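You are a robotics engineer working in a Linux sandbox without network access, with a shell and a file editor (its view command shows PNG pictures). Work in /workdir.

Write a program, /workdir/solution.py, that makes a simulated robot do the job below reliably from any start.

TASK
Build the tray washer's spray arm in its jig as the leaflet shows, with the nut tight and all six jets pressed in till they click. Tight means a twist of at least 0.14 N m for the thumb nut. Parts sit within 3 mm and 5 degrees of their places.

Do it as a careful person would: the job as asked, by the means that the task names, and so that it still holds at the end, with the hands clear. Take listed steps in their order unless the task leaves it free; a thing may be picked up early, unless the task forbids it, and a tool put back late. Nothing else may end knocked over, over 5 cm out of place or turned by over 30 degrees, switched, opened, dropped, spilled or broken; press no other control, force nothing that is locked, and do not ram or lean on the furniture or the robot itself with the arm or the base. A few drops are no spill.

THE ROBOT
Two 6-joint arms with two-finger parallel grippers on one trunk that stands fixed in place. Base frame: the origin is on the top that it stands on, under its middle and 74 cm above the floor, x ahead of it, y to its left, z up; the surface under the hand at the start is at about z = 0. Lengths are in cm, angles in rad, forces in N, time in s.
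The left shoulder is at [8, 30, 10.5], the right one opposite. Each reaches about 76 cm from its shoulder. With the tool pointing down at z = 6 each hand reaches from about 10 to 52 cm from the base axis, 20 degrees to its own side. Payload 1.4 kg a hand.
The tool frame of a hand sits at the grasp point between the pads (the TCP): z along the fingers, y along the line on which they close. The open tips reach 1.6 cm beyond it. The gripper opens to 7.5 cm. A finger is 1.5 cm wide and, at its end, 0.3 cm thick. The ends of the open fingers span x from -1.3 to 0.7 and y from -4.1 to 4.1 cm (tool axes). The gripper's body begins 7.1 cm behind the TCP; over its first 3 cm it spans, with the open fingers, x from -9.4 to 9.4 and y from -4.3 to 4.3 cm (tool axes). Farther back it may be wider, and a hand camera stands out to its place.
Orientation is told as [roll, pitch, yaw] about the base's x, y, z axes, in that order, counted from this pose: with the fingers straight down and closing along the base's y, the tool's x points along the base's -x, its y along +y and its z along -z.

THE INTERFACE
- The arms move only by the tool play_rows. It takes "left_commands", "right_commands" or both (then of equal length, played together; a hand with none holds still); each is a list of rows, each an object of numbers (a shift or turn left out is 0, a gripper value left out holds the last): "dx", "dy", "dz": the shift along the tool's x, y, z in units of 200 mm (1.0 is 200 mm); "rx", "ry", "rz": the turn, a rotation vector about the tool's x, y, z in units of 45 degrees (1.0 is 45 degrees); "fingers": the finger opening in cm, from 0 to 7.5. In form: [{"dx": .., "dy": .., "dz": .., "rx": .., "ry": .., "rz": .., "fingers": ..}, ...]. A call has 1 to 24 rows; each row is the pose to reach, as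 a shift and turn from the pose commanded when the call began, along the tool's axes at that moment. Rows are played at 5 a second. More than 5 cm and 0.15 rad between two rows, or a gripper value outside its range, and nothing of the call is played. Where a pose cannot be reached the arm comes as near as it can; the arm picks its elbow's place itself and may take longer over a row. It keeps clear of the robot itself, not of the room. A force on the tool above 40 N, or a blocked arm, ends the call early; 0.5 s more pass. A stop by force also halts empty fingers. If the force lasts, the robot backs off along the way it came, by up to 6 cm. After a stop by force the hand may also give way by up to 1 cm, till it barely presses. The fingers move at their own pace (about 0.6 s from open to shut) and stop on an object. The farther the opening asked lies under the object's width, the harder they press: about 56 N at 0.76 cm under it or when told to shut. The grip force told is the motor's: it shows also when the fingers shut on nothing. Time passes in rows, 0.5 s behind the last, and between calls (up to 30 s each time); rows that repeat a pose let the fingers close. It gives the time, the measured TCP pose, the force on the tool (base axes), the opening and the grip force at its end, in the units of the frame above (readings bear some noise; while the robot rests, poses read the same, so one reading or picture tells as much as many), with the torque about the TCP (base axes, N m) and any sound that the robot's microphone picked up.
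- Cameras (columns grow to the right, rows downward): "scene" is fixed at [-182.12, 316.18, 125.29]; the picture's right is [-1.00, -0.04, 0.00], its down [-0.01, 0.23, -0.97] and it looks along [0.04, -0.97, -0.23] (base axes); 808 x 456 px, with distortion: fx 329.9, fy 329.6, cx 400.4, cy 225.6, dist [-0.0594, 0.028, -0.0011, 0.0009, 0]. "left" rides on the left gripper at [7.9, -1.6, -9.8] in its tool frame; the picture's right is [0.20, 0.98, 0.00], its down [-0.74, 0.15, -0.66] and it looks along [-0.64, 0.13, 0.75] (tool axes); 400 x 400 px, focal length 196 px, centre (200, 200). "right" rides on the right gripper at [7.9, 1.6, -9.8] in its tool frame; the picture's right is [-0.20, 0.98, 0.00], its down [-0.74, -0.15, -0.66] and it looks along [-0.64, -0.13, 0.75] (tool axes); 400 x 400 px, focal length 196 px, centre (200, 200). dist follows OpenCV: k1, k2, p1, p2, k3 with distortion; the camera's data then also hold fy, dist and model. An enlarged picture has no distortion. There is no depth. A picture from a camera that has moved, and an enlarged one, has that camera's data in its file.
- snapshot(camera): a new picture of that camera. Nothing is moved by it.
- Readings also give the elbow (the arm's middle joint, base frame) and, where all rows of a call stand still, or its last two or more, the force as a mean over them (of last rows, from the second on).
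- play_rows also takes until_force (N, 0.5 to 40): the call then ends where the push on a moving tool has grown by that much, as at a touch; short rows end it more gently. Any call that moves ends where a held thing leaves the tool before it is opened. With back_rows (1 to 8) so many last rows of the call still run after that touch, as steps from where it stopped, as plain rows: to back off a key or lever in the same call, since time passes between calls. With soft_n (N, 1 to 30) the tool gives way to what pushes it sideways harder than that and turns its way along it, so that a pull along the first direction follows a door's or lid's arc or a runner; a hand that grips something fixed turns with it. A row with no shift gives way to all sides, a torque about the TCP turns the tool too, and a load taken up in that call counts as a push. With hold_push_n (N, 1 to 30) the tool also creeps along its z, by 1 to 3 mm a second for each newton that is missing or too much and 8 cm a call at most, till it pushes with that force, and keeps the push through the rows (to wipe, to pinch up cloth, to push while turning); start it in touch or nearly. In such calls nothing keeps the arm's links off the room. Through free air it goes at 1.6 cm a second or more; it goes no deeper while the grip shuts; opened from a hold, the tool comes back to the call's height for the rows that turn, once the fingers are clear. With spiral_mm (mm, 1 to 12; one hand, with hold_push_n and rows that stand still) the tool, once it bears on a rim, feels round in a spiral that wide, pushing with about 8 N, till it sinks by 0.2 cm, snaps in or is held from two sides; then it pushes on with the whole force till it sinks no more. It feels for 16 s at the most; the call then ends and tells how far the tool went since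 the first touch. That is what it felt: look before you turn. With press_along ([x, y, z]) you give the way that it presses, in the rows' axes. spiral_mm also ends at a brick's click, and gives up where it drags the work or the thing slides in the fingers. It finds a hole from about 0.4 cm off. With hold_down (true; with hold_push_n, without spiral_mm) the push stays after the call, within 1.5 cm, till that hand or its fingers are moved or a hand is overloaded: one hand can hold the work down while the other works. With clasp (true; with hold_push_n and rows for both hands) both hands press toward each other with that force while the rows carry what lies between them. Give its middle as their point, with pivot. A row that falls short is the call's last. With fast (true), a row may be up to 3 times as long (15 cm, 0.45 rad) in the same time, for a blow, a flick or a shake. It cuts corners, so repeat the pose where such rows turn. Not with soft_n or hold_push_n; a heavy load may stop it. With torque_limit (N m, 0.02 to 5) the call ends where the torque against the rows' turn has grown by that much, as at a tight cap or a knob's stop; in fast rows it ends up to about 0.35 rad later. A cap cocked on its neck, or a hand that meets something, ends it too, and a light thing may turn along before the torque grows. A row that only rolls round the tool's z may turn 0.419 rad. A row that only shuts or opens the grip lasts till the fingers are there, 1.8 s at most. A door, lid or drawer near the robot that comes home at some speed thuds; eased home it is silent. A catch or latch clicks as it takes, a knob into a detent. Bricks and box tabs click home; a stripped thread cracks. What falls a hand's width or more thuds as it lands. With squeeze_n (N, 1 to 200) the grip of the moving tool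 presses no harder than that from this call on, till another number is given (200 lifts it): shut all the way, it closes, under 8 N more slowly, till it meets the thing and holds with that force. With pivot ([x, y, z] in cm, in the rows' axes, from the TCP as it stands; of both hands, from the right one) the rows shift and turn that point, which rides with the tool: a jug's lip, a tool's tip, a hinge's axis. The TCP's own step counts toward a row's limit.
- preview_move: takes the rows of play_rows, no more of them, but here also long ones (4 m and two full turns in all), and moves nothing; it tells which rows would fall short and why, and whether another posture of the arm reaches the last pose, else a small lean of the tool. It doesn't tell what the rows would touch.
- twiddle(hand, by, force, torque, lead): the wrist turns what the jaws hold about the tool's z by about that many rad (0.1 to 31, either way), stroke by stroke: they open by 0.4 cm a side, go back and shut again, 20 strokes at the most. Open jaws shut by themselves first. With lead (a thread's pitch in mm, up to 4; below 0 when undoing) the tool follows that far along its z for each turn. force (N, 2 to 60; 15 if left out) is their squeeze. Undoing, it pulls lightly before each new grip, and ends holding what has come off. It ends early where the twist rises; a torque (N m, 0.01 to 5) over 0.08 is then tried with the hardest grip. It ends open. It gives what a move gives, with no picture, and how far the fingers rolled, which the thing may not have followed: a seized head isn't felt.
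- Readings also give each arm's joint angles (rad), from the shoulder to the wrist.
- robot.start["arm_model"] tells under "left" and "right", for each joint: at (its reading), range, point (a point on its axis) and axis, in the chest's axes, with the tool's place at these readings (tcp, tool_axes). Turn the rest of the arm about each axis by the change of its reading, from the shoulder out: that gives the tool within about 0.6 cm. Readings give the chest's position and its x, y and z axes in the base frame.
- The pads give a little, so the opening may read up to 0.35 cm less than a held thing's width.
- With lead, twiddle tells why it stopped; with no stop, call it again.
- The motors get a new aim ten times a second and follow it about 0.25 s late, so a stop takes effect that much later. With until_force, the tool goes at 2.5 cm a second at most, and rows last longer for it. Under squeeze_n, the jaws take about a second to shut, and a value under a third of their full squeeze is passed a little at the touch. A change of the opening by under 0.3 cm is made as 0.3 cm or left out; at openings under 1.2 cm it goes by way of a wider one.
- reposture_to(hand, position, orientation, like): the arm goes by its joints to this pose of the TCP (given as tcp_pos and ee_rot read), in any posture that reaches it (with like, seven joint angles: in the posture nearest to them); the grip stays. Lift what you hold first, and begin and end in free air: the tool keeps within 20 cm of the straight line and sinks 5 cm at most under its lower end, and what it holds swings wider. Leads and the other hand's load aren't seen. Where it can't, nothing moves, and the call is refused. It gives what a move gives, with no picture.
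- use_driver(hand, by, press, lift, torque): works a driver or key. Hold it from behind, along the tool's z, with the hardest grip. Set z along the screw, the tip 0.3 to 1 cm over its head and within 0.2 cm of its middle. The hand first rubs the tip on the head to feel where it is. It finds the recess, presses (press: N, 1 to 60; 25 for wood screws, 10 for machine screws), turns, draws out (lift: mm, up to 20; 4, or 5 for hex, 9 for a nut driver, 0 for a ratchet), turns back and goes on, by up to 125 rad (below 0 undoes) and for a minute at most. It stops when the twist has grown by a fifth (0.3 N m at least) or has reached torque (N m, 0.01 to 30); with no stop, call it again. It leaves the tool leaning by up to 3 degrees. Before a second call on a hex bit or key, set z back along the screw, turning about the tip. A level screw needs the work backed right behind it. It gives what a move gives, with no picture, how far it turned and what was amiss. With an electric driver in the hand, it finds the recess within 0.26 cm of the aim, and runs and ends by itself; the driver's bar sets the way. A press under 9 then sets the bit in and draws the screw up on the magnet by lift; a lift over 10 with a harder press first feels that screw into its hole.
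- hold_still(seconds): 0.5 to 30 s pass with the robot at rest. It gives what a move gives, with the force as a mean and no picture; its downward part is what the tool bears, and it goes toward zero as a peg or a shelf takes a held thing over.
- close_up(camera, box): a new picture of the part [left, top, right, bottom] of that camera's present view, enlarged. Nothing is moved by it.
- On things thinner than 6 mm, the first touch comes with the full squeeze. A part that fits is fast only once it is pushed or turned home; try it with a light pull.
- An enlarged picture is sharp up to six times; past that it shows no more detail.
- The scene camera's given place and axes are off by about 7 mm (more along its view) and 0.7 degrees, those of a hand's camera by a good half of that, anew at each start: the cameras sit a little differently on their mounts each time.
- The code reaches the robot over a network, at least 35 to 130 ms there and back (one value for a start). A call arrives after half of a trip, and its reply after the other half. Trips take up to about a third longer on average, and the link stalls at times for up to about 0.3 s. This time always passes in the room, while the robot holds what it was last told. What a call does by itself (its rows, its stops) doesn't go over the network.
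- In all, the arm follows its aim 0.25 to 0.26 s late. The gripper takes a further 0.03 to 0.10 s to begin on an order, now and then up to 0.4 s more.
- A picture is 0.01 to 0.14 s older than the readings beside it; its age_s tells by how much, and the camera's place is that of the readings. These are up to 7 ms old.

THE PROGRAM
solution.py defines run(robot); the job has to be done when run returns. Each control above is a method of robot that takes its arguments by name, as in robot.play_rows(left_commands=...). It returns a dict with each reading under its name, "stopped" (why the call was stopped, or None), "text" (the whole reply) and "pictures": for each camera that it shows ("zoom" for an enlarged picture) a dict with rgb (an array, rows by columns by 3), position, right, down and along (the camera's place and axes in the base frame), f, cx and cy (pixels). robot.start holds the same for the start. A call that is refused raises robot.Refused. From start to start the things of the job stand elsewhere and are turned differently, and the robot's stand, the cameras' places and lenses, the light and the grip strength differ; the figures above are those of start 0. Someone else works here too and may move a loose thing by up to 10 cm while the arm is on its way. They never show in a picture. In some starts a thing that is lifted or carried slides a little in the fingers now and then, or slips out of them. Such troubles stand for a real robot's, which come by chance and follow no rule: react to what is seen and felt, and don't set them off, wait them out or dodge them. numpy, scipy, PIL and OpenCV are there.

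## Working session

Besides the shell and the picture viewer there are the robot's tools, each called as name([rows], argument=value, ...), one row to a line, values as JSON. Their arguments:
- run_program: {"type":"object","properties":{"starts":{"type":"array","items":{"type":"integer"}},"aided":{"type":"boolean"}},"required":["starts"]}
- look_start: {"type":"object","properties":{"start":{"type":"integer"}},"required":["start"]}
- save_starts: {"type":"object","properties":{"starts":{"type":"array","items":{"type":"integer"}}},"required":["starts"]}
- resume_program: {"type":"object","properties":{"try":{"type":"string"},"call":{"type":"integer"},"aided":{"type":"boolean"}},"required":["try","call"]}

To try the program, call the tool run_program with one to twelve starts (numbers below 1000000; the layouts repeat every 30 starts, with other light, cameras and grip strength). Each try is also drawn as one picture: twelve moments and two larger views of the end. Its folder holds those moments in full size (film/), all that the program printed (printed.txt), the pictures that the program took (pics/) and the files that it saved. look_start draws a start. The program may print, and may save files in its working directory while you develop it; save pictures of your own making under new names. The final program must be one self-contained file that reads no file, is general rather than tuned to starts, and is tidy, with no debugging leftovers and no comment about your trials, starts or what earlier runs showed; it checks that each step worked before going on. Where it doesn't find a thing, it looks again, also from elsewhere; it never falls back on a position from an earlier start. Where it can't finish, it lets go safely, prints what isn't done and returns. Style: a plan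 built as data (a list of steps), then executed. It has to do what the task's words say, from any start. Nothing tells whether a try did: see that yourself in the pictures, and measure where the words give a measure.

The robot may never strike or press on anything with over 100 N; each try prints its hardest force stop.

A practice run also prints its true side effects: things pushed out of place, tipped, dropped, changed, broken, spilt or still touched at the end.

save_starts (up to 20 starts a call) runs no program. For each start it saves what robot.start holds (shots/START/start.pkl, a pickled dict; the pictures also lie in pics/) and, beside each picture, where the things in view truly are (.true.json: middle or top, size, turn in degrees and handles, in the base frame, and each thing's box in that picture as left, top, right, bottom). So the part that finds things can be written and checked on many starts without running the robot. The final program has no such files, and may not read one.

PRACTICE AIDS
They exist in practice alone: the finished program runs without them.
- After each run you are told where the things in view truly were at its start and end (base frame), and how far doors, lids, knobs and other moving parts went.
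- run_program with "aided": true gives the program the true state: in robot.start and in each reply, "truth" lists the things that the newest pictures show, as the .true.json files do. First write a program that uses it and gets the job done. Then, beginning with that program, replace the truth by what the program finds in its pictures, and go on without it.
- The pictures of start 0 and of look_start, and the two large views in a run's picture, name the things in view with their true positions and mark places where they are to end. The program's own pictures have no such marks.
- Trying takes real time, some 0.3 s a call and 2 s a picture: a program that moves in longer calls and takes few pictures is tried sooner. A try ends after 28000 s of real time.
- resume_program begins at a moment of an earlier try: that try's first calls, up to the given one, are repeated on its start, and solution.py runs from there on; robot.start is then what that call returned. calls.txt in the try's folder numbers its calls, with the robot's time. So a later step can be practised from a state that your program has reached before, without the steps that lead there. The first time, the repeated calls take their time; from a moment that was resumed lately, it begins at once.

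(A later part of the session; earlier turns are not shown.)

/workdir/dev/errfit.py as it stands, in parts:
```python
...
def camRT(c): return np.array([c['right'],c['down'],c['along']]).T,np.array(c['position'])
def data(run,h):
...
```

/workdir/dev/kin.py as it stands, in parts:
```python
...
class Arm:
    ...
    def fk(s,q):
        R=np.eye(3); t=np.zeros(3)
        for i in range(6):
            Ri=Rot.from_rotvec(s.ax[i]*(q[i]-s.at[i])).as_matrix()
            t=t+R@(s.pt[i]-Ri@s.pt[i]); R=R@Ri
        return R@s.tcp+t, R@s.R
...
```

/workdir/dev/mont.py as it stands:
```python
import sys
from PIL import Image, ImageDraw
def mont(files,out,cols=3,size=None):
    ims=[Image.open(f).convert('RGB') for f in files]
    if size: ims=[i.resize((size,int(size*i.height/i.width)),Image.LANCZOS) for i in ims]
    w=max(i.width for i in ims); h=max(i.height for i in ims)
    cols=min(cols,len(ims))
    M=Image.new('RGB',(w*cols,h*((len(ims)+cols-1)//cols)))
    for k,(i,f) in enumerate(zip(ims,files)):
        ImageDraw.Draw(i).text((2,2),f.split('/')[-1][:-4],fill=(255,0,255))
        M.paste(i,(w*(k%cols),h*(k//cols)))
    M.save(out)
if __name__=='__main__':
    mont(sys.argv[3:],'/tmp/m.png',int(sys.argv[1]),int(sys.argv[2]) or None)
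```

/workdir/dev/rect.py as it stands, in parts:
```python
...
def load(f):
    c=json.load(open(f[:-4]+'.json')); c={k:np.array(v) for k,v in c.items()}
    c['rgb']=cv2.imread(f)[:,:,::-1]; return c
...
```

View /tmp/m.png

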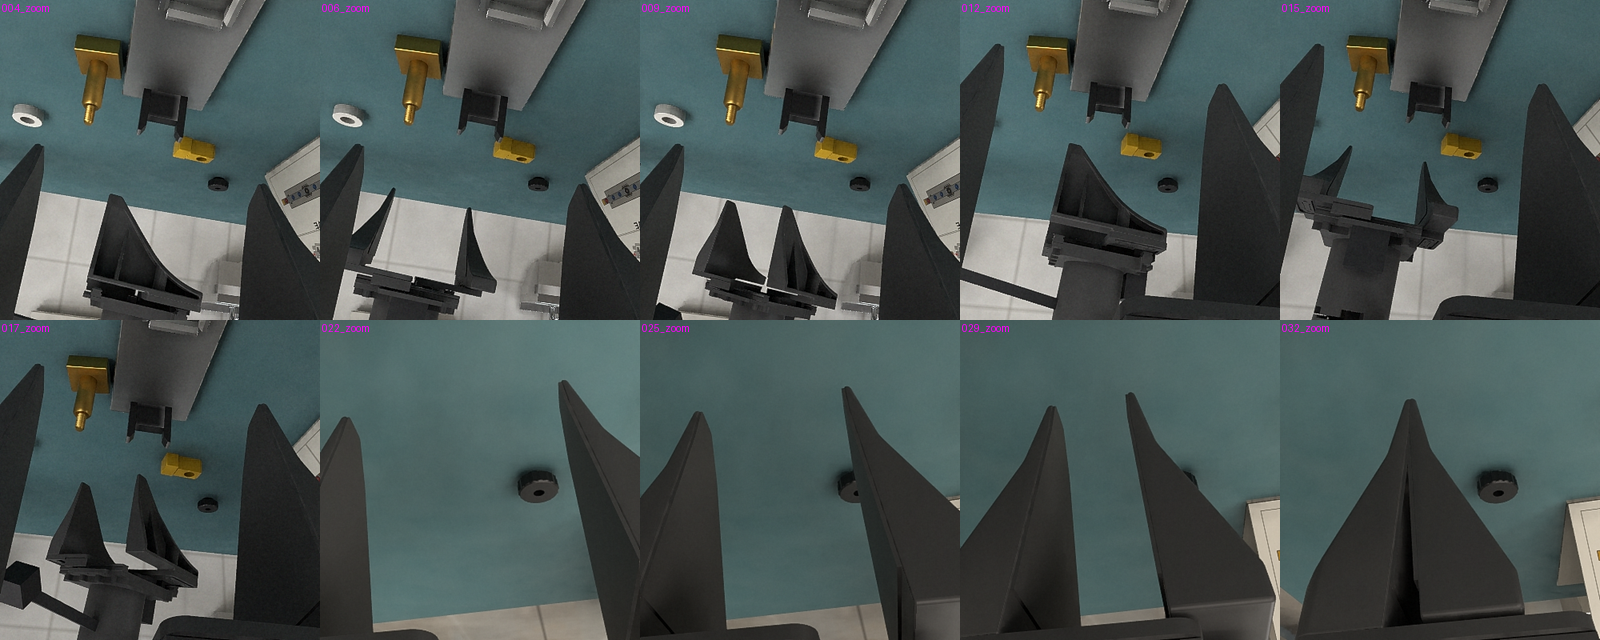

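```bash
cd /workdir
cat > dev/sift.py <<'EOF'
import sys,pickle,cv2; sys.path.insert(0,'/workdir/dev')
from errfit import *
sift=cv2.SIFT_create(contrastThreshold=0.02)
for run in sys.argv[1:]:
  for h in ('left','right'):
    log,D=data(run,h); D=D[:8]
    A=Arm(log[0][2]['arm_model'][h],np.array(log[0][2]['chest position'])); idx=[0,1,3,4,5,6]
    F=[]
    for c,obs,last in D:
        g=cv2.resize(cv2.cvtColor(c['rgb'],cv2.COLOR_RGB2GRAY),None,fx=1,fy=1)
        k,d=sift.detectAndCompute(g,None); F.append(((np.array([x.pt for x in k])+0.5-200)/196.3,d))
    Q=[np.array(l[h+'_joint angles'])[idx] for c,o,l in D]
    p0,R0_=A.fk(Q[0]); Rc,tc=camRT(D[0][0]); Rm0=R0_.T@Rc; tm0=R0_.T@(tc-p0)
    M=[]
    for i in range(len(D)):
        for j in range(i):
            m=[a for a,b in cv2.BFMatcher().knnMatch(F[i][1],F[j][1],2) if a.distance<0.75*b.distance]
            a=np.array([F[i][0][x.queryIdx] for x in m]).reshape(-1,2); b=np.array([F[j][0][x.trainIdx] for x in m]).reshape(-1,2)
            ok=np.linalg.norm(a-b,axis=1)>0.03
            if ok.sum()>3: M.append((i,j,np.c_[a[ok],np.ones(ok.sum())],np.c_[b[ok],np.ones(ok.sum())]))
    def res(x):
        C=[]
        for q in Q:
            p,R=A.fk(q+x[:6]); C.append((R@Rm0@Rot.from_rotvec(x[6:9]).as_matrix(),p+R@(tm0+x[9:12])))
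        o=[]
        for i,j,a,b in M:
            t=C[i][1]-C[j][1]; t/=np.linalg.norm(t); u=a@C[i][0].T; v=b@C[j][0].T
            nu=np.cross(t,u); nv=np.cross(v,t)
            o+=list(196*(np.cross(t,u)*v).sum(1)/np.sqrt(((nu@C[j][0])[:,:2]**2).sum(1)+((nv@C[i][0])[:,:2]**2).sum(1)))
        return np.r_[o,x[:6]/0.05,x[6:9]/0.008,x[9:12]/0.5]
    x=np.zeros(12)
    for fs in (8,3,1):
        r=least_squares(res,x,loss='cauchy',f_scale=fs); x=r.x
    e=np.abs(r.fun[:-12])
    print(run,h,len(e),(e<1).sum(),np.median(e[e<2]),[(i,j,len(a)) for i,j,a,b in M if len(a)>15],'\n  joint deg',np.degrees(r.x[:6]),'cam deg',np.degrees(r.x[6:9]),'cam cm',r.x[9:])
    p,R=A.fk(Q[0]+x[:6]); print('  ',p-p0,np.degrees(Rot.from_matrix(R@Rm0@Rot.from_rotvec(x[6:9]).as_matrix()@Rm0.T@R0_.T).as_rotvec()))
EOF
python3 dev/sift.py runs/006_start0 runs/006_start5
```

```text
runs/006_start0 left 878 357 0.25139966006127223 [(1, 0, 28), (2, 0, 29), (2, 1, 30), (3, 2, 29), (4, 1, 22), (4, 2, 16), (4, 3, 35), (5, 0, 27), (5, 2, 34), (5, 3, 63), (5, 4, 38), (6, 0, 27), (6, 2, 52), (6, 3, 46), (6, 4, 30), (6, 5, 52), (7, 0, 48), (7, 1, 26), (7, 2, 38), (7, 3, 29), (7, 4, 29), (7, 5, 41), (7, 6, 50)] 
  joint deg [-0.    1.58  0.07  1.64  1.71 -1.65] cam deg [-0.08 -0.02 -0.  ] cam cm [ 0.96  0.06 -0.18]
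   [-0.59  0.63 -0.36] [ 1.66  3.23 -1.72]
runs/006_start0 right 938 180 0.6533895326502177 [(1, 0, 27), (2, 0, 23), (3, 0, 29), (3, 2, 37), (4, 2, 23), (4, 3, 36), (5, 0, 29), (5, 2, 50), (5, 3, 68), (5, 4, 44), (6, 0, 33), (6, 2, 67), (6, 3, 28), (6, 4, 20), (6, 5, 54), (7, 0, 54), (7, 1, 21), (7, 2, 47), (7, 3, 31), (7, 4, 24), (7, 5, 62), (7, 6, 57)] 
  joint deg [ -0.   -13.89 -26.64   0.42   4.14  -1.1 ] cam deg [31.09  0.04 -0.02] cam cm [-9.52  0.51 -0.02]
   [ 2.7  -1.28 17.37] [ 1.96 -9.61  0.76]
runs/006_start5 left 1206 417 0.35771807783648785 [(1, 0, 17), (2, 0, 29), (2, 1, 27), (3, 0, 23), (3, 1, 29), (3, 2, 54), (4, 0, 24), (4, 1, 24), (4, 2, 42), (4, 3, 61), (5, 0, 21), (5, 1, 37), (5, 2, 47), (5, 3, 73), (5, 4, 60), (6, 0, 42), (6, 1, 35), (6, 2, 79), (6, 3, 48), (6, 4, 30), (6, 5, 66), (7, 0, 45), (7, 1, 32), (7, 2, 54), (7, 3, 39), (7, 4, 36), (7, 5, 60), (7, 6, 72)] 
  joint deg [-0.   -1.04  0.96 -1.53 -2.54 -2.85] cam deg [-0.07 -0.04 -0.  ] cam cm [ 0.02  0.08 -0.18]
   [ 0.2  -0.52 -0.13] [-2.52 -1.74 -2.91]
runs/006_start5 right 1489 303 0.7527564263828814 [(1, 0, 17), (2, 0, 45), (2, 1, 33), (3, 0, 29), (3, 1, 22), (3, 2, 41), (4, 0, 35), (4, 1, 41), (4, 2, 45), (4, 3, 52), (5, 0, 56), (5, 1, 37), (5, 2, 68), (5, 3, 114), (5, 4, 64), (6, 0, 33), (6, 1, 36), (6, 2, 87), (6, 3, 68), (6, 4, 56), (6, 5, 127), (7, 0, 82), (7, 1, 27), (7, 2, 61), (7, 3, 30), (7, 4, 37), (7, 5, 68), (7, 6, 78)] 
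  joint deg [   0.     29.97 -207.97  178.06    0.95   -1.13] cam deg [-0.13  0.01 -0.07] cam cm [-28.78  -1.59  -2.39]
   [-36.86  -0.25  -6.12] [-1.01 -0.05  1.19]
```

```bash
cd /workdir; mkdir -p src; cat > src/a_geometry.py <<'EOF'
"""Builds the tray washer's spray arm in its jig, in the order of the leaflet.

The arms' readings are off by some degrees, so nothing is done by the readings alone: models of
the parts are fitted to the hand cameras' pictures, and one Kalman filter estimates the poses of
the things together with the errors of both arms.  Lengths are in cm, angles in rad.
"""
import itertools

import cv2
import numpy as np
from scipy.optimize import least_squares
from scipy.spatial import ConvexHull

# ------------------------------------------------------------------------------------------------
# Poses (4 x 4 matrices) and shapes
# ------------------------------------------------------------------------------------------------

X, Y, Z = np.eye(3)
PI = np.pi
inv = np.linalg.inv
norm = np.linalg.norm


def pose(position=(0, 0, 0), rotation=np.eye(3)):
    T = np.eye(4)
    T[:3, :3], T[:3, 3] = rotation, position
    return T


def shift(x=0.0, y=0.0, z=0.0):
    return pose((x, y, z))


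def turn(vector):
    return pose(rotation=cv2.Rodrigues(np.asarray(vector, float))[0])


def nudge(six):
    """The pose with this shift and this rotation vector."""
    return pose(six[:3], turn(six[3:])[:3, :3])


def six(T):
    """Shift and rotation vector of a pose."""
    R = T[:3, :3]
    sine = np.array([R[2, 1] - R[1, 2], R[0, 2] - R[2, 0], R[1, 0] - R[0, 1]]) / 2
    if np.trace(R) > 2.99:
        return np.r_[T[:3, 3], sine * (1 + sine @ sine / 6)]
    return np.r_[T[:3, 3], cv2.Rodrigues(R)[0].ravel()]


def between(A, B, part):
    return A @ nudge(part * six(inv(A) @ B))


def carry(T, points):
    return np.asarray(points) @ T[:3, :3].T + T[:3, 3]


def unit(v):
    return v / np.maximum(norm(v, axis=-1, keepdims=True), 1e-12)


def swing(a, b):
    """The least turn that takes direction a to direction b."""
    axis = np.cross(a, b)
    if norm(axis) < 1e-9:
        axis = np.cross(a, X + 0.3 * Y + 0.1 * Z)
    return turn(unit(axis) * np.arctan2(norm(np.cross(a, b)), np.dot(a, b)))


def circle(radius, x=0.0, y=0.0, z=0.0, corners=32):
    a = np.arange(corners) * 2 * PI / corners
    return np.c_[x + radius * np.cos(a), y + radius * np.sin(a), np.full(corners, z)]


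def lathe(*profile, corners=32):
    """A round body about z, from (radius, height) pairs."""
    return np.array([circle(r, z=z, corners=corners) for r, z in profile])


def stack(*sections):
    """A body of rectangular sections (x0, x1, y0, y1, z)."""
    return np.array([[(x0, y0, z), (x1, y0, z), (x1, y1, z), (x0, y1, z)]
                     for x0, x1, y0, y1, z in sections], float)


def block(length, width, z0, z1, x=0.0):
    return stack(*[(x - length / 2, x + length / 2, -width / 2, width / 2, z) for z in (z0, z1)])


class Shape:
    """A rigid thing: convex solids, and points along its edges with the two faces that meet there.

    bodies are arrays of sections; rims are (outline, outward direction) of dark openings."""

    def __init__(self, bodies, rims=(), step=0.15):
        self.solids, edges = [], []
        for body in bodies:
            edges += self._edges(body)
            slabs = [np.vstack(pair) for pair in zip(body, body[1:])]
            self.solids += [s for s in slabs if np.linalg.svd(s - s.mean(0))[1][2] > 1e-6]
        for outline, out in rims:
            out = np.tile(np.asarray(out, float), (len(outline), 1))
            edges.append((outline, np.roll(outline, -1, 0), out, out, np.ones(len(outline), bool)))
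        a, b, left, right, rim = (np.concatenate(column) for column in zip(*edges))
        count = np.ceil(norm(b - a, axis=1) / step - 0.01).astype(int)
        which = np.repeat(np.arange(len(a)), count)
        part = np.concatenate([(np.arange(n) + 0.5) / n for n in count if n])
        self.points = a[which] + part[:, None] * (b - a)[which]
        self.tangents = unit(b - a)[which]
        self.lengths = norm(b - a, axis=1)[which] / count[which]
        self.left, self.right, self.rim = left[which], right[which], rim[which]
        self.sharp = np.sum(self.left * self.right, axis=1) < 0.85
        planes = [np.unique(ConvexHull(s).equations.round(7), axis=0) for s in self.solids]
        self.planes = np.vstack(planes)
        self.first = np.cumsum([0] + [len(p) for p in planes[:-1]])
        self.corners = np.vstack(self.solids)
        self.middle = (self.corners.min(0) + self.corners.max(0)) / 2
        self.radius = norm(self.corners - self.middle, axis=1).max()

    @staticmethod
    def _edges(body):
        ends = [np.tile(section.mean(0), (1, len(section), 1)) for section in body[[0, -1]]]
        here = np.concatenate([ends[0], body, ends[1]])
        ahead = np.roll(here, -1, 1)
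        faces = np.cross(ahead[1:] - here[:-1], here[1:] - ahead[:-1])
        if np.sum(faces * (here[1:] + ahead[:-1])) < 0:
            return Shape._edges(body[:, ::-1])
        faces = unit(faces)
        around = here[1:-1], ahead[1:-1], faces[1:], faces[:-1]
        along = here[1:-2], here[2:-1], np.roll(faces, 1, 1)[1:-1], faces[1:-1]
        return [tuple(part.reshape(-1, 3) for part in edge) + (np.zeros(edge[0].size // 3, bool),)
                for edge in (around, along)]

    def distance(self, points):
        """How far points lie outside the shape, at the least; below 0 inside."""
        heights = points @ self.planes[:, :3].T + self.planes[:, 3]
        return np.maximum.reduceat(heights, self.first, axis=1).min(1)

    def hides(self, points, eye, margin):
        """Which points the shape, grown by a margin, hides from the eye."""
        a = points @ self.planes[:, :3].T + self.planes[:, 3] - margin
        b = self.planes[:, :3] @ eye + self.planes[:, 3] - margin
        t = a / np.where(a == b, 1e-12, a - b)
        enter = np.maximum.reduceat(np.where(a > 0, np.where(b > 0, 2, t), 0), self.first, axis=1)
        leave = np.minimum.reduceat(np.where((a <= 0) & (b > 0), t, 1), self.first, axis=1)
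        return (enter < leave).any(1)

    def seen_from(self, eye):
        """The edge points that show from the eye, and for each +1 or -1 on an outline, else 0."""
        ray = unit(eye - self.points)
        left, right = np.sum(ray * self.left, axis=1), np.sum(ray * self.right, axis=1)
        side = (left > 0).astype(int) - (right > 0)
        crease = (self.sharp | self.rim) & (np.minimum(left, right) > 0.15)
        index = np.flatnonzero((side != 0) | crease)
        index = index[~self.hides(self.points[index], eye, -0.02)]
        return index, side[index]
EOF
cat > dev/shp.py <<'EOF'
# dev: parametric shapes + manual fitting tools
import sys,json,glob,pickle
exec(open('/workdir/src/a_geometry.py').read())
np.set_printoptions(precision=3,suppress=True,linewidth=200)
def loadpic(f):
    c=json.load(open(f[:-4]+'.json')); c['rgb']=np.ascontiguousarray(cv2.imread(f)[:,:,::-1]); c['name']=f
    c['T']=pose(c['position'],np.array([c['right'],c['down'],c['along']]).T)
    u,s,vt=np.linalg.svd(c['T'][:3,:3]); c['T'][:3,:3]=u@vt
    return c
def proj(c,P): return P[...,:2]/P[...,2:]*c['f']+np.array([c['cx'],c['cy']])-0.5
def grid(f,out,scale=2,step=20):
    im=cv2.resize(cv2.imread(f),None,fx=scale,fy=scale,interpolation=cv2.INTER_CUBIC)
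    im=(255*(im/255.)**0.7).astype(np.uint8)
    for k in range(0,400,step):
        for l in range(0,400,step): cv2.circle(im,(k*scale,l*scale),1,(0,0,255) if k%100==0 or l%100==0 else (0,255,255),-1)
    if out: cv2.imwrite(out,im)
    return im
EOF
python3 - <<'EOF'
exec(open('/workdir/dev/shp.py').read())
# zoom/pixel convention check
fs=sorted(glob.glob('/workdir/runs/007_start0/pics/*.png'))
prev=None
for f in fs:
    c=loadpic(f)
    if 'zoom' in f and prev is not None and 'scene' not in prev['name']:
        s=prev['f']/c['f']
        A=np.array([[s,0,prev['cx']-0.5-s*(c['cx']-0.5)],[0,s,prev['cy']-0.5-s*(c['cy']-0.5)]])
        g=cv2.cvtColor(c['rgb'],cv2.COLOR_RGB2GRAY).astype(np.float32); g=cv2.GaussianBlur(g,(0,0),0.5/s)
        w=cv2.warpAffine(cv2.cvtColor(prev['rgb'],cv2.COLOR_RGB2GRAY).astype(np.float32),A,(400,400),flags=cv2.INTER_CUBIC|cv2.WARP_INVERSE_MAP)
        try:
            cc,W=cv2.findTransformECC(g,w,np.eye(2,3,dtype=np.float32),cv2.MOTION_AFFINE)
            print(f[-12:],round(1/s,2),(W@[200,200,1]-200)*s,np.sqrt(np.linalg.det(W[:,:2])).round(4),round(cc,3),c['cx'],c['cy'])
        except Exception as e: pass
    elif 'zoom' not in f: prev=c
EOF
```

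```text
005_zoom.png 6.06 [ 0.221 -0.008] 0.9844 0.966 260.6 303.0
011_zoom.png 6.06 [0.156 0.277] 0.993 0.964 218.2 278.8
017_zoom.png 6.06 [0.044 0.113] 0.993 0.963 248.5 248.5
023_zoom.png 6.06 [0.025 0.127] 0.9944 0.985 248.5 309.1
029_zoom.png 4.82 [-0.035  0.09 ] 0.9999 0.973 245.8 274.7
035_zoom.png 4.82 [-0.059  0.135] 1.005 0.987 212.0 260.2
041_zoom.png 5.88 [0.021 0.08 ] 1.0011 0.965 229.4 329.4
046_zoom.png 2.52 [-0.017  0.084] 1.0009 0.997 52.8 306.9
052_zoom.png 3.28 [0.244 0.196] 0.9892 0.99 -85.2 491.8
058_zoom.png 3.01 [ 0.008 -0.051] 0.9997 0.986 421.1 565.4
064_zoom.png 2.74 [-0.036  0.033] 0.9986 0.963 320.5 421.9
065_zoom.png 4.44 [0.03  0.076] 1.0006 0.936 693.3 391.1
066_zoom.png 5.97 [0.034 0.078] 0.9988 0.938 1056.7 286.6
067_zoom.png 4.94 [0.066 0.098] 0.9967 0.916 987.7 355.6
072_zoom.png 2.86 [-0.013  0.042] 1.0001 0.992 5.7 571.4
078_zoom.png 2.63 [0.239 0.14 ] 1.0046 0.977 142.1 526.3
084_zoom.png 6.06 [0.057 0.184] 0.9973 0.976 1212.1 -812.1
091_zoom.png 4.71 [-0.043  0.036] 0.9977 0.971 -136.5 385.9
097_zoom.png 4.88 [0.059 0.075] 1.0009 0.926 -53.7 526.8
103_zoom.png 6.06 [0.077 0.096] 1.0018 0.984 6.1 387.9
109_zoom.png 6.06 [-0.007  0.033] 1.0015 0.979 -48.5 630.3
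110_zoom.png 6.06 [0.092 0.145] 0.997 0.991 -351.5 151.5
116_zoom.png 6.06 [0.199 0.09 ] 0.9879 0.986 -521.2 527.3
121_zoom.png 6.06 [0.103 0.088] 0.9965 0.977 -448.5 763.6
127_zoom.png 5.8 [-0.001  0.02 ] 0.9966 0.976 -284.1 718.8
133_zoom.png 5.0 [-0.033  0.01 ] 0.9987 0.942 -80.0 530.0
134_zoom.png 6.06 [-0.026  0.127] 1.0042 0.917 -436.4 515.2
```

```bash
cd /workdir; cat >> dev/shp.py <<'EOF'
sys.path.insert(0,'/workdir/dev')
import kin
CAL={'left':([0.53,2.63,-2.38,2.53,2.45,-1.45],[-0.4,-0.25,-0.09],[0.31,-0.25,-0.3]),'right':([1.54,-2.44,3.7,-7.,-0.22,1.35],[-1.57,0.69,1.22],[0.47,-0.95,0.55])}
def views(run,cal=CAL):
    """pictures of a logged run, with roughly calibrated camera poses"""
    log=pickle.load(open(run+'/log.pkl','rb')); st=log[0][2]; last=st; out=[]; idx=[0,1,3,4,5,6]
    As={h:kin.Arm(st['arm_model'][h],np.array(st['chest position'])) for h in('left','right')}
    cT=lambda c:pose(c['position'],np.array([c['right'],c['down'],c['along']]).T)
    for n,kw,r in log:
        if 'left_tcp_pos' in r: last=r
        if n in('snapshot','close_up') and kw['camera']!='scene':
            h=kw['camera']; c=dict(list(r['pictures'].values())[0]); A=As[h]
            M=inv(pose(*A.fk(np.array(st[h+'_joint angles'])[idx])))@cT(st['pictures'][h])
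            q=np.array(last[h+'_joint angles'])[idx]
            M[:3,3]+=cal[h][2]; M=M@turn(np.radians(cal[h][1]))
            c['tool']=pose(*A.fk(q+np.radians(cal[h][0]))); c['T']=c['tool']@M; c['h']=h; c['zoom']=n=='close_up'; c['q']=q; c['last']=last; c['truth']=r.get('truth'); c['read']=cT(c)
            u,s,vt=np.linalg.svd(c['T'][:3,:3]); c['T'][:3,:3]=u@vt
            out.append(c)
    return out
def ortho(c,z,x0,x1,y0,y1,res=25):
    xs,ys=np.meshgrid(np.arange(x0,x1,1/res),np.arange(y0,y1,1/res),indexing='ij')
    uv=proj(c,carry(inv(c['T']),np.stack([xs,ys,0*xs+z],-1))).astype(np.float32)
    im=cv2.remap(c['rgb'],uv[...,0],uv[...,1],cv2.INTER_CUBIC)
    for x in range(x0,x1):
        for y in range(y0,y1): cv2.circle(im,((y-y0)*res,(x-x0)*res),1,(255,0,0) if x%5==0 or y%5==0 else (255,255,0),-1)
    return im
def save(ims,cols=1,f='/tmp/m.png'):
    ims=list(ims)
    while len(ims)%cols: ims.append(0*ims[0])
    cv2.imwrite(f,np.vstack([np.hstack(ims[i:i+cols]) for i in range(0,len(ims),cols)])[:,:,::-1])
EOF
python3 - <<'EOF'
exec(open('/workdir/dev/shp.py').read())
V=views('runs/006_start0')
save([ortho(V[15],1.2,25,40,-10,30,30),ortho(V[3],1.2,25,40,-10,30,30),ortho(V[4],2.6,7,17,-18,22,30)])
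EOF
```

```text
(no output)
```

View /tmp/m.png

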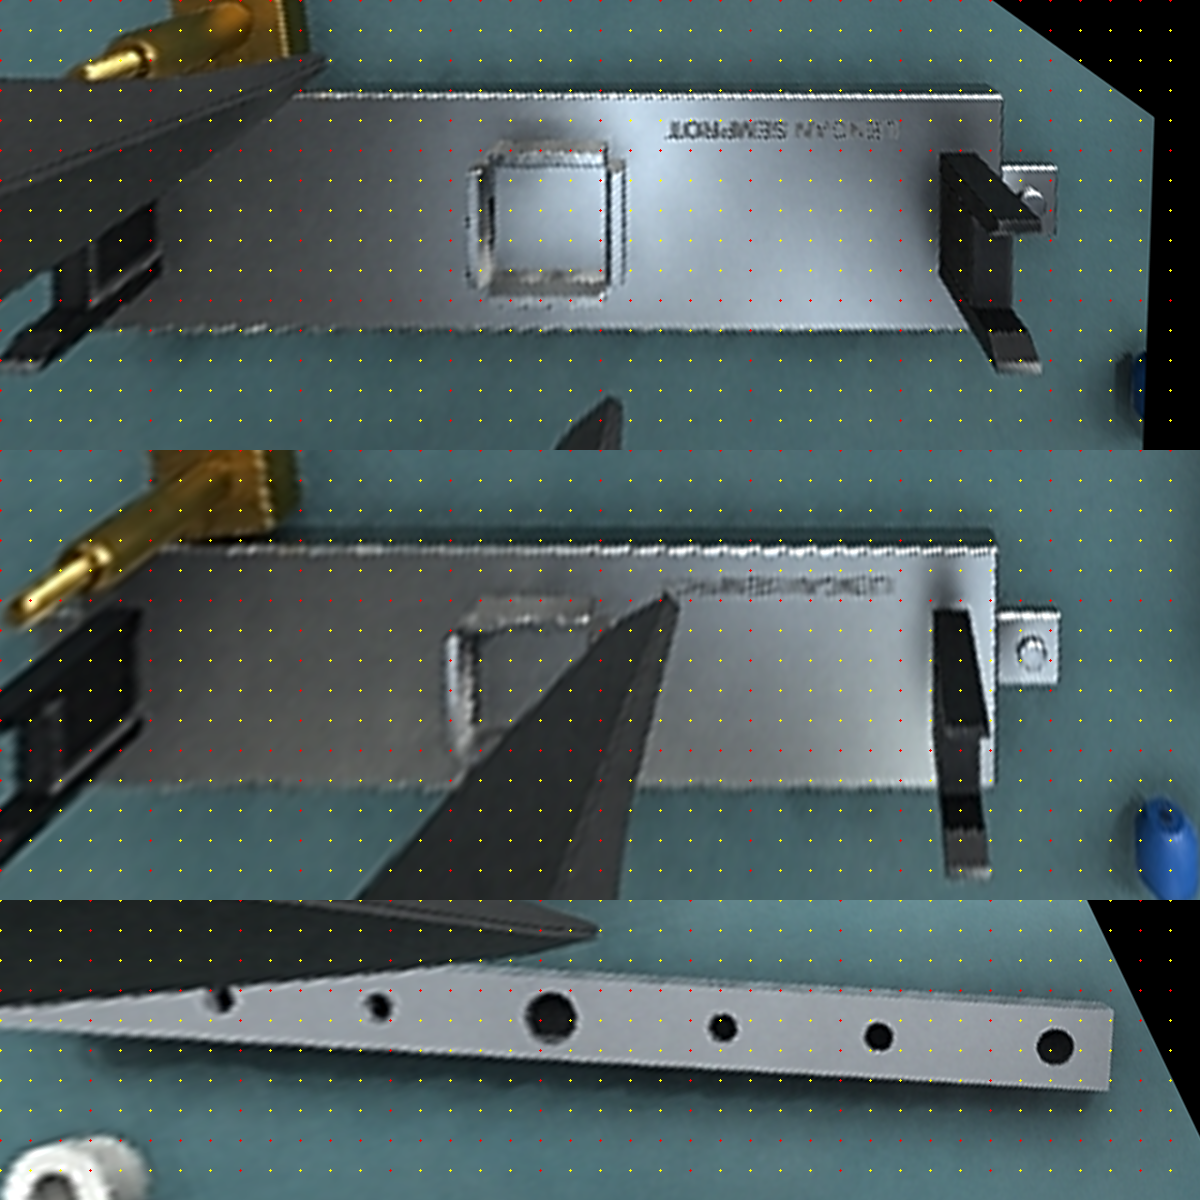

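```bash
cd /workdir; cat > dev/sfit.py <<'EOF'
exec(open('/workdir/dev/shp.py').read())
def grads(c,k):
    key=('g',k)
    if key not in c:
        im=cv2.GaussianBlur(c['rgb'].astype(np.float32),(0,0),0.7*k)
        sc=k/(im.mean(2,keepdims=True)+25)
        c[key]=(cv2.Sobel(im,-1,1,0)/8,cv2.Sobel(im,-1,0,1)/8,sc)
    return c[key]
def strength(c,k,uv,n):
    gx,gy,sc=grads(c,k); uv=uv.astype(np.float32)
    rm=lambda im:cv2.remap(im,uv[...,0],uv[...,1],cv2.INTER_LINEAR)
    a,b=rm(gx),rm(gy); n=n[:,None,None,:]
    g=norm(a*n[...,0]+b*n[...,1],axis=-1); t=norm(-a*n[...,1]+b*n[...,0],axis=-1)
    return np.maximum(g-0.5*t,0),rm(sc)
def samples(c,S,T,outline=False):
    idx,side=S.seen_from(inv(T)[:3,3])
    if outline: idx=idx[(side!=0)|S.rim[idx]]
    P=carry(T,S.points[idx]); uv=proj(c,P); t=unit(proj(c,P+0.01*S.tangents[idx]@T[:3,:3].T)-uv)
    ok=(uv.min(1)>3)&(uv.max(1)<396)&(P[:,2]>1)
    if 'mask' in c: ok[ok]=c['mask'][uv[ok,1].astype(int),uv[ok,0].astype(int)]==0
    return idx[ok],uv[ok],np.c_[-t[ok,1],t[ok,0]]
def coarse(c,S,T,k=4,R=16,outline=False):
    idx,uv,n=samples(c,S,T,outline)
    d=np.array(list(itertools.product(range(-R,R+1),repeat=2)))*k
    g,sc=strength(c,k,uv[:,None]+d[None],n); s=np.tanh(g*sc/0.12).sum(0); b=d[s.argmax()]
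    z=carry(T,S.points[idx])[:,2].mean()
    return shift(*(b*z/c['f']),0)@T
def search(c,S,T,k,R=5,outline=False):
    idx,uv,n=samples(c,S,T,outline)
    s=np.arange(-R-1,R+2)
    if len(idx)==0: return idx,uv,n,np.zeros(0)
    g,sc=strength(c,k,uv[:,None]+k*s[None,:,None]*n[:,None],n)
    pk=(g[:,1:-1]>=g[:,:-2])&(g[:,1:-1]>g[:,2:]); w=np.tanh(g*sc/0.1)[:,1:-1]*pk
    j=(w*np.exp(-0.5*(s[1:-1]/(R/1.7))**2)).argmax(1); r=np.arange(len(j)); a,b,d=g[r,j],g[r,j+1],g[r,j+2]
    off=k*(s[j+1]+0.5*(a-d)/np.minimum(a-2*b+d,-1e-6))
    return idx,uv+off[:,None]*n,n,w[r,j]*(w[r,j]>0.15)
def sfit(make,par,free,obs,levels=(4,4,2,2,1,1,1),outline=False,psig=(0.5,0.03),ssig=0.2):
    """obs: list of [view, T cam<-obj, group]"""
    par=dict(par); G=sorted({o[2] for o in obs}); acc={g:np.zeros(6) for g in G}; p0=dict(par)
    for k in levels:
        S=make(par); dS=[]
        for f in free:
            S2=make({**par,f:par[f]+1e-5}); assert S2.points.shape==S.points.shape,f; dS.append((S2.points-S.points)/1e-5)
        Js,rs,ws=[],[],[]; nx=len(free)+6*len(G)
        for c,T,g in obs:
            idx,uv,n,w=search(c,S,T,k,outline=outline)
            P=carry(T,S.points[idx]); m=np.c_[n,-(n*P[:,:2]).sum(1)/P[:,2]]*c['f']/P[:,2:]; m=m@T[:3,:3]
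            J=np.zeros((len(idx),nx))
            for i,d in enumerate(dS): J[:,i]=(m*d[idx]).sum(1)
            o=len(free)+6*G.index(g); J[:,o:o+3]=m; J[:,o+3:o+6]=np.cross(S.points[idx],m)
            Js.append(J); rs.append(((uv-proj(c,P))*n).sum(1)); ws.append(w*np.minimum(1,S.lengths[idx]*c['f']/P[:,2]/8))
        J,r,w=map(np.concatenate,(Js,rs,ws)); x=np.zeros(nx)
        pw=np.r_[np.full(len(free),1/ssig),np.tile([1/psig[0]]*3+[1/psig[1]]*3,len(G))]**2
        x0=np.r_[[par[f]-p0[f] for f in free],np.concatenate([acc[g] for g in G])]
        for s in (3,2,1.5,1,1):
            W=w/(1+((r-J@x)/(s*k))**2)**2/k**2
            H=J.T@(J*W[:,None])+np.diag(pw); x=np.linalg.solve(H,J.T@(W*r)-pw*x0)
        for i,f in enumerate(free): par[f]+=x[i]
        for g in G: acc[g]+=x[len(free)+6*G.index(g):][:6]
        for o in obs: o[1]=o[1]@nudge(x[len(free)+6*G.index(o[2]):][:6])
    sd=np.sqrt(np.diag(inv(H)))
    print('res',np.median(np.abs(r-J@x)[w>0]).round(2),' '.join('%s=%.3f(%.0f)'%(f,par[f],sd[i]*1000) for i,f in enumerate(free)))
    return par
def overlay(c,S,T,outline=False,sc=1):
    im=cv2.resize((255*(c['rgb']/255.)**0.75).astype(np.uint8),None,fx=sc,fy=sc,interpolation=cv2.INTER_CUBIC)
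    for u in samples(c,S,T,outline)[1]: cv2.circle(im,tuple(np.round((u+0.5)*sc-0.5).astype(int)),0 if sc==1 else 1,(0,255,0),-1)
    return im
def at(x,y,z,yaw): return shift(x,y,z)@turn(Z*np.radians(yaw))
EOF
cat > dev/fit1.py <<'EOF'
exec(open('/workdir/dev/sfit.py').read())
V=[c for c in views('runs/007_start0') if c['zoom']]
ims=[]
def do(make,par,free,ids,W,outline=False,**kw):
    S=make(par); obs=[[V[i],coarse(V[i],S,inv(V[i]['T'])@w,outline=outline),i] for i,w in zip(ids,W)]
    par=sfit(make,par,free,obs,outline=outline,**kw); S=make(par)
    for c,T,g in obs: ims.append(overlay(c,S,T,outline)); print('   ',six(c['T']@T)[:3])
jet=lambda p:Shape([lathe((p['r0'],-p['ls']),(p['rs'],p['c']-p['ls']),(p['rs'],0),(p['R'],0),(p['R'],p['h']),(p['rt'],p['L']-p['ls']))],step=0.0731)
lay=lambda x,y,z,yaw,m:at(x,y,z,yaw)@turn(Y*PI/2)@shift(z=-m)
do(jet,dict(r0=.25,ls=.75,rs=.41,c=.18,R=.95,h=1.4,rt=.5,L=2.7),'r0 ls rs c h rt L'.split(),[0,1],[lay(38.9,29.6,.95,-179,.6)]*2,psig=(.5,.1))
do(jet,dict(r0=.36,ls=1.8,rs=.55,c=.18,R=1.1,h=1.2,rt=.55,L=3.6),'r0 ls rs c h rt L'.split(),[2,3],[lay(45.9,37,1.1,80,0)]*2,psig=(.5,.1))
def stopper(p):
    w,h,n=p['w']/2,p['h']/2,p['n']; H=p['H']/2
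    b=stack((-H,H,-p['W']/2,p['W']/2,-p['lh']),(-H,H,-p['W']/2,p['W']/2,0),(-h,h,-w,w,0),(-h,h,-w,w,p['L']-p['lh']-p['c']),(-h+n,h-n,-w+n,w-n,p['L']-p['lh']))
    return Shape([carry(turn(Y*PI/2),b)],[(circle(p['rh'],p['xh'],0,h),Z)],step=0.0731)
do(stopper,dict(w=1.9,h=1.9,H=1.9,W=2.6,n=.2,c=.35,L=4.8,lh=1.5,rh=.6,xh=1.8),'w h H W n c lh rh xh'.split(),[4,5,6,23],[at(51.2,44.3,.95,132)@shift(-.9)]*3+[at(38.3,-16,.95,-6)@shift(-.9)])
def axle(p): return Shape([block(3.6,3.6,0,p['hb']),lathe((p['r'],p['hb']),(p['r'],p['hs']-p['c']),(p['r']-p['c'],p['hs']),(p['rt'],p['hs']),(p['rt'],p['H']-.15),(p['rt']-.15,p['H']))],step=.1331)
do(axle,dict(hb=1.2,r=.7,hs=5.05,c=.12,rt=.4,H=6.8),'hb r hs c rt H'.split(),[17,18],[at(26.3,-1.5,0,7)]*2)
def ring(p): return Shape([lathe((p['R'],0),(p['R'],p['h']))],[(circle(p['r'],z=p['h']),Z)],step=.1331)
do(ring,dict(R=1.6,h=1.2,r=.78),'R r'.split(),[19],[at(18.1,-15.9,0,7)])
def nut(p): return Shape([lathe((p['rc'],0),(p['rc'],p['hc']),(p['R'],p['hc']),(p['R'],1.6))],[(circle(p['r'],z=1.6),Z)],step=.1331)
do(nut,dict(R=1.47,hc=.5,rc=1.0,r=.4),'R r hc rc'.split(),[22,23][:0]+[22-0],[at(44.9,-27,0,7)])
save(ims,4)
EOF
python3 - <<'EOF'
exec(open('/workdir/dev/shp.py').read())
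print([ (i,f[-12:-9]) for i,f in enumerate(sorted(glob.glob('runs/007_start0/pics/*zoom.png')))])
EOF
sed -i 's/\[4,5,6,23\]/[4,5,6,24]/; s/\[22,23\]\[:0\]+\[22-0\],\[at(44.9,-27,0,7)\]/[22,23],[at(44.9,-27,0,7)]*2/' dev/fit1.py; python3 dev/fit1.py
```

```text
[(0, '005'), (1, '011'), (2, '017'), (3, '023'), (4, '029'), (5, '035'), (6, '041'), (7, '046'), (8, '052'), (9, '058'), (10, '064'), (11, '065'), (12, '066'), (13, '067'), (14, '072'), (15, '078'), (16, '084'), (17, '091'), (18, '097'), (19, '103'), (20, '109'), (21, '110'), (22, '116'), (23, '121'), (24, '127'), (25, '133'), (26, '134')]
res 0.14 r0=0.308(17) ls=0.875(11) rs=0.446(5) c=0.156(14) h=1.272(12) rt=0.555(5) L=2.641(13)
    [39.061 29.696  1.208]
    [38.973 30.144  1.259]
res 0.13 r0=0.439(4) ls=1.799(6) rs=0.581(2) c=0.208(15) h=1.311(9) rt=0.692(11) L=3.615(12)
    [45.57  37.431  0.712]
    [45.888 37.633  0.749]
res 0.4 w=1.938(8) h=1.829(7) H=1.804(8) W=2.571(11) n=0.043(6) c=0.154(39) lh=1.506(8) rh=0.671(8) xh=1.989(18)
    [52.602 43.172  0.518]
    [51.82  44.386  0.002]
    [51.8   43.948  0.756]
    [ 39.271 -16.351  -0.892]
res 0.45 hb=1.314(12) r=0.809(3) hs=5.316(26) c=0.002(8) rt=0.369(6) H=7.374(33)
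    [27.835 -1.528 -0.841]
    [27.991 -0.787 -1.679]
res 1.85 R=1.583(35) r=0.663(15)
    [ 18.565 -16.707   0.099]
res 0.66 R=1.445(13) r=0.421(5) hc=0.583(10) rc=1.016(21)
    [ 45.464 -26.503  -0.107]
    [ 44.993 -26.515  -1.026]
```

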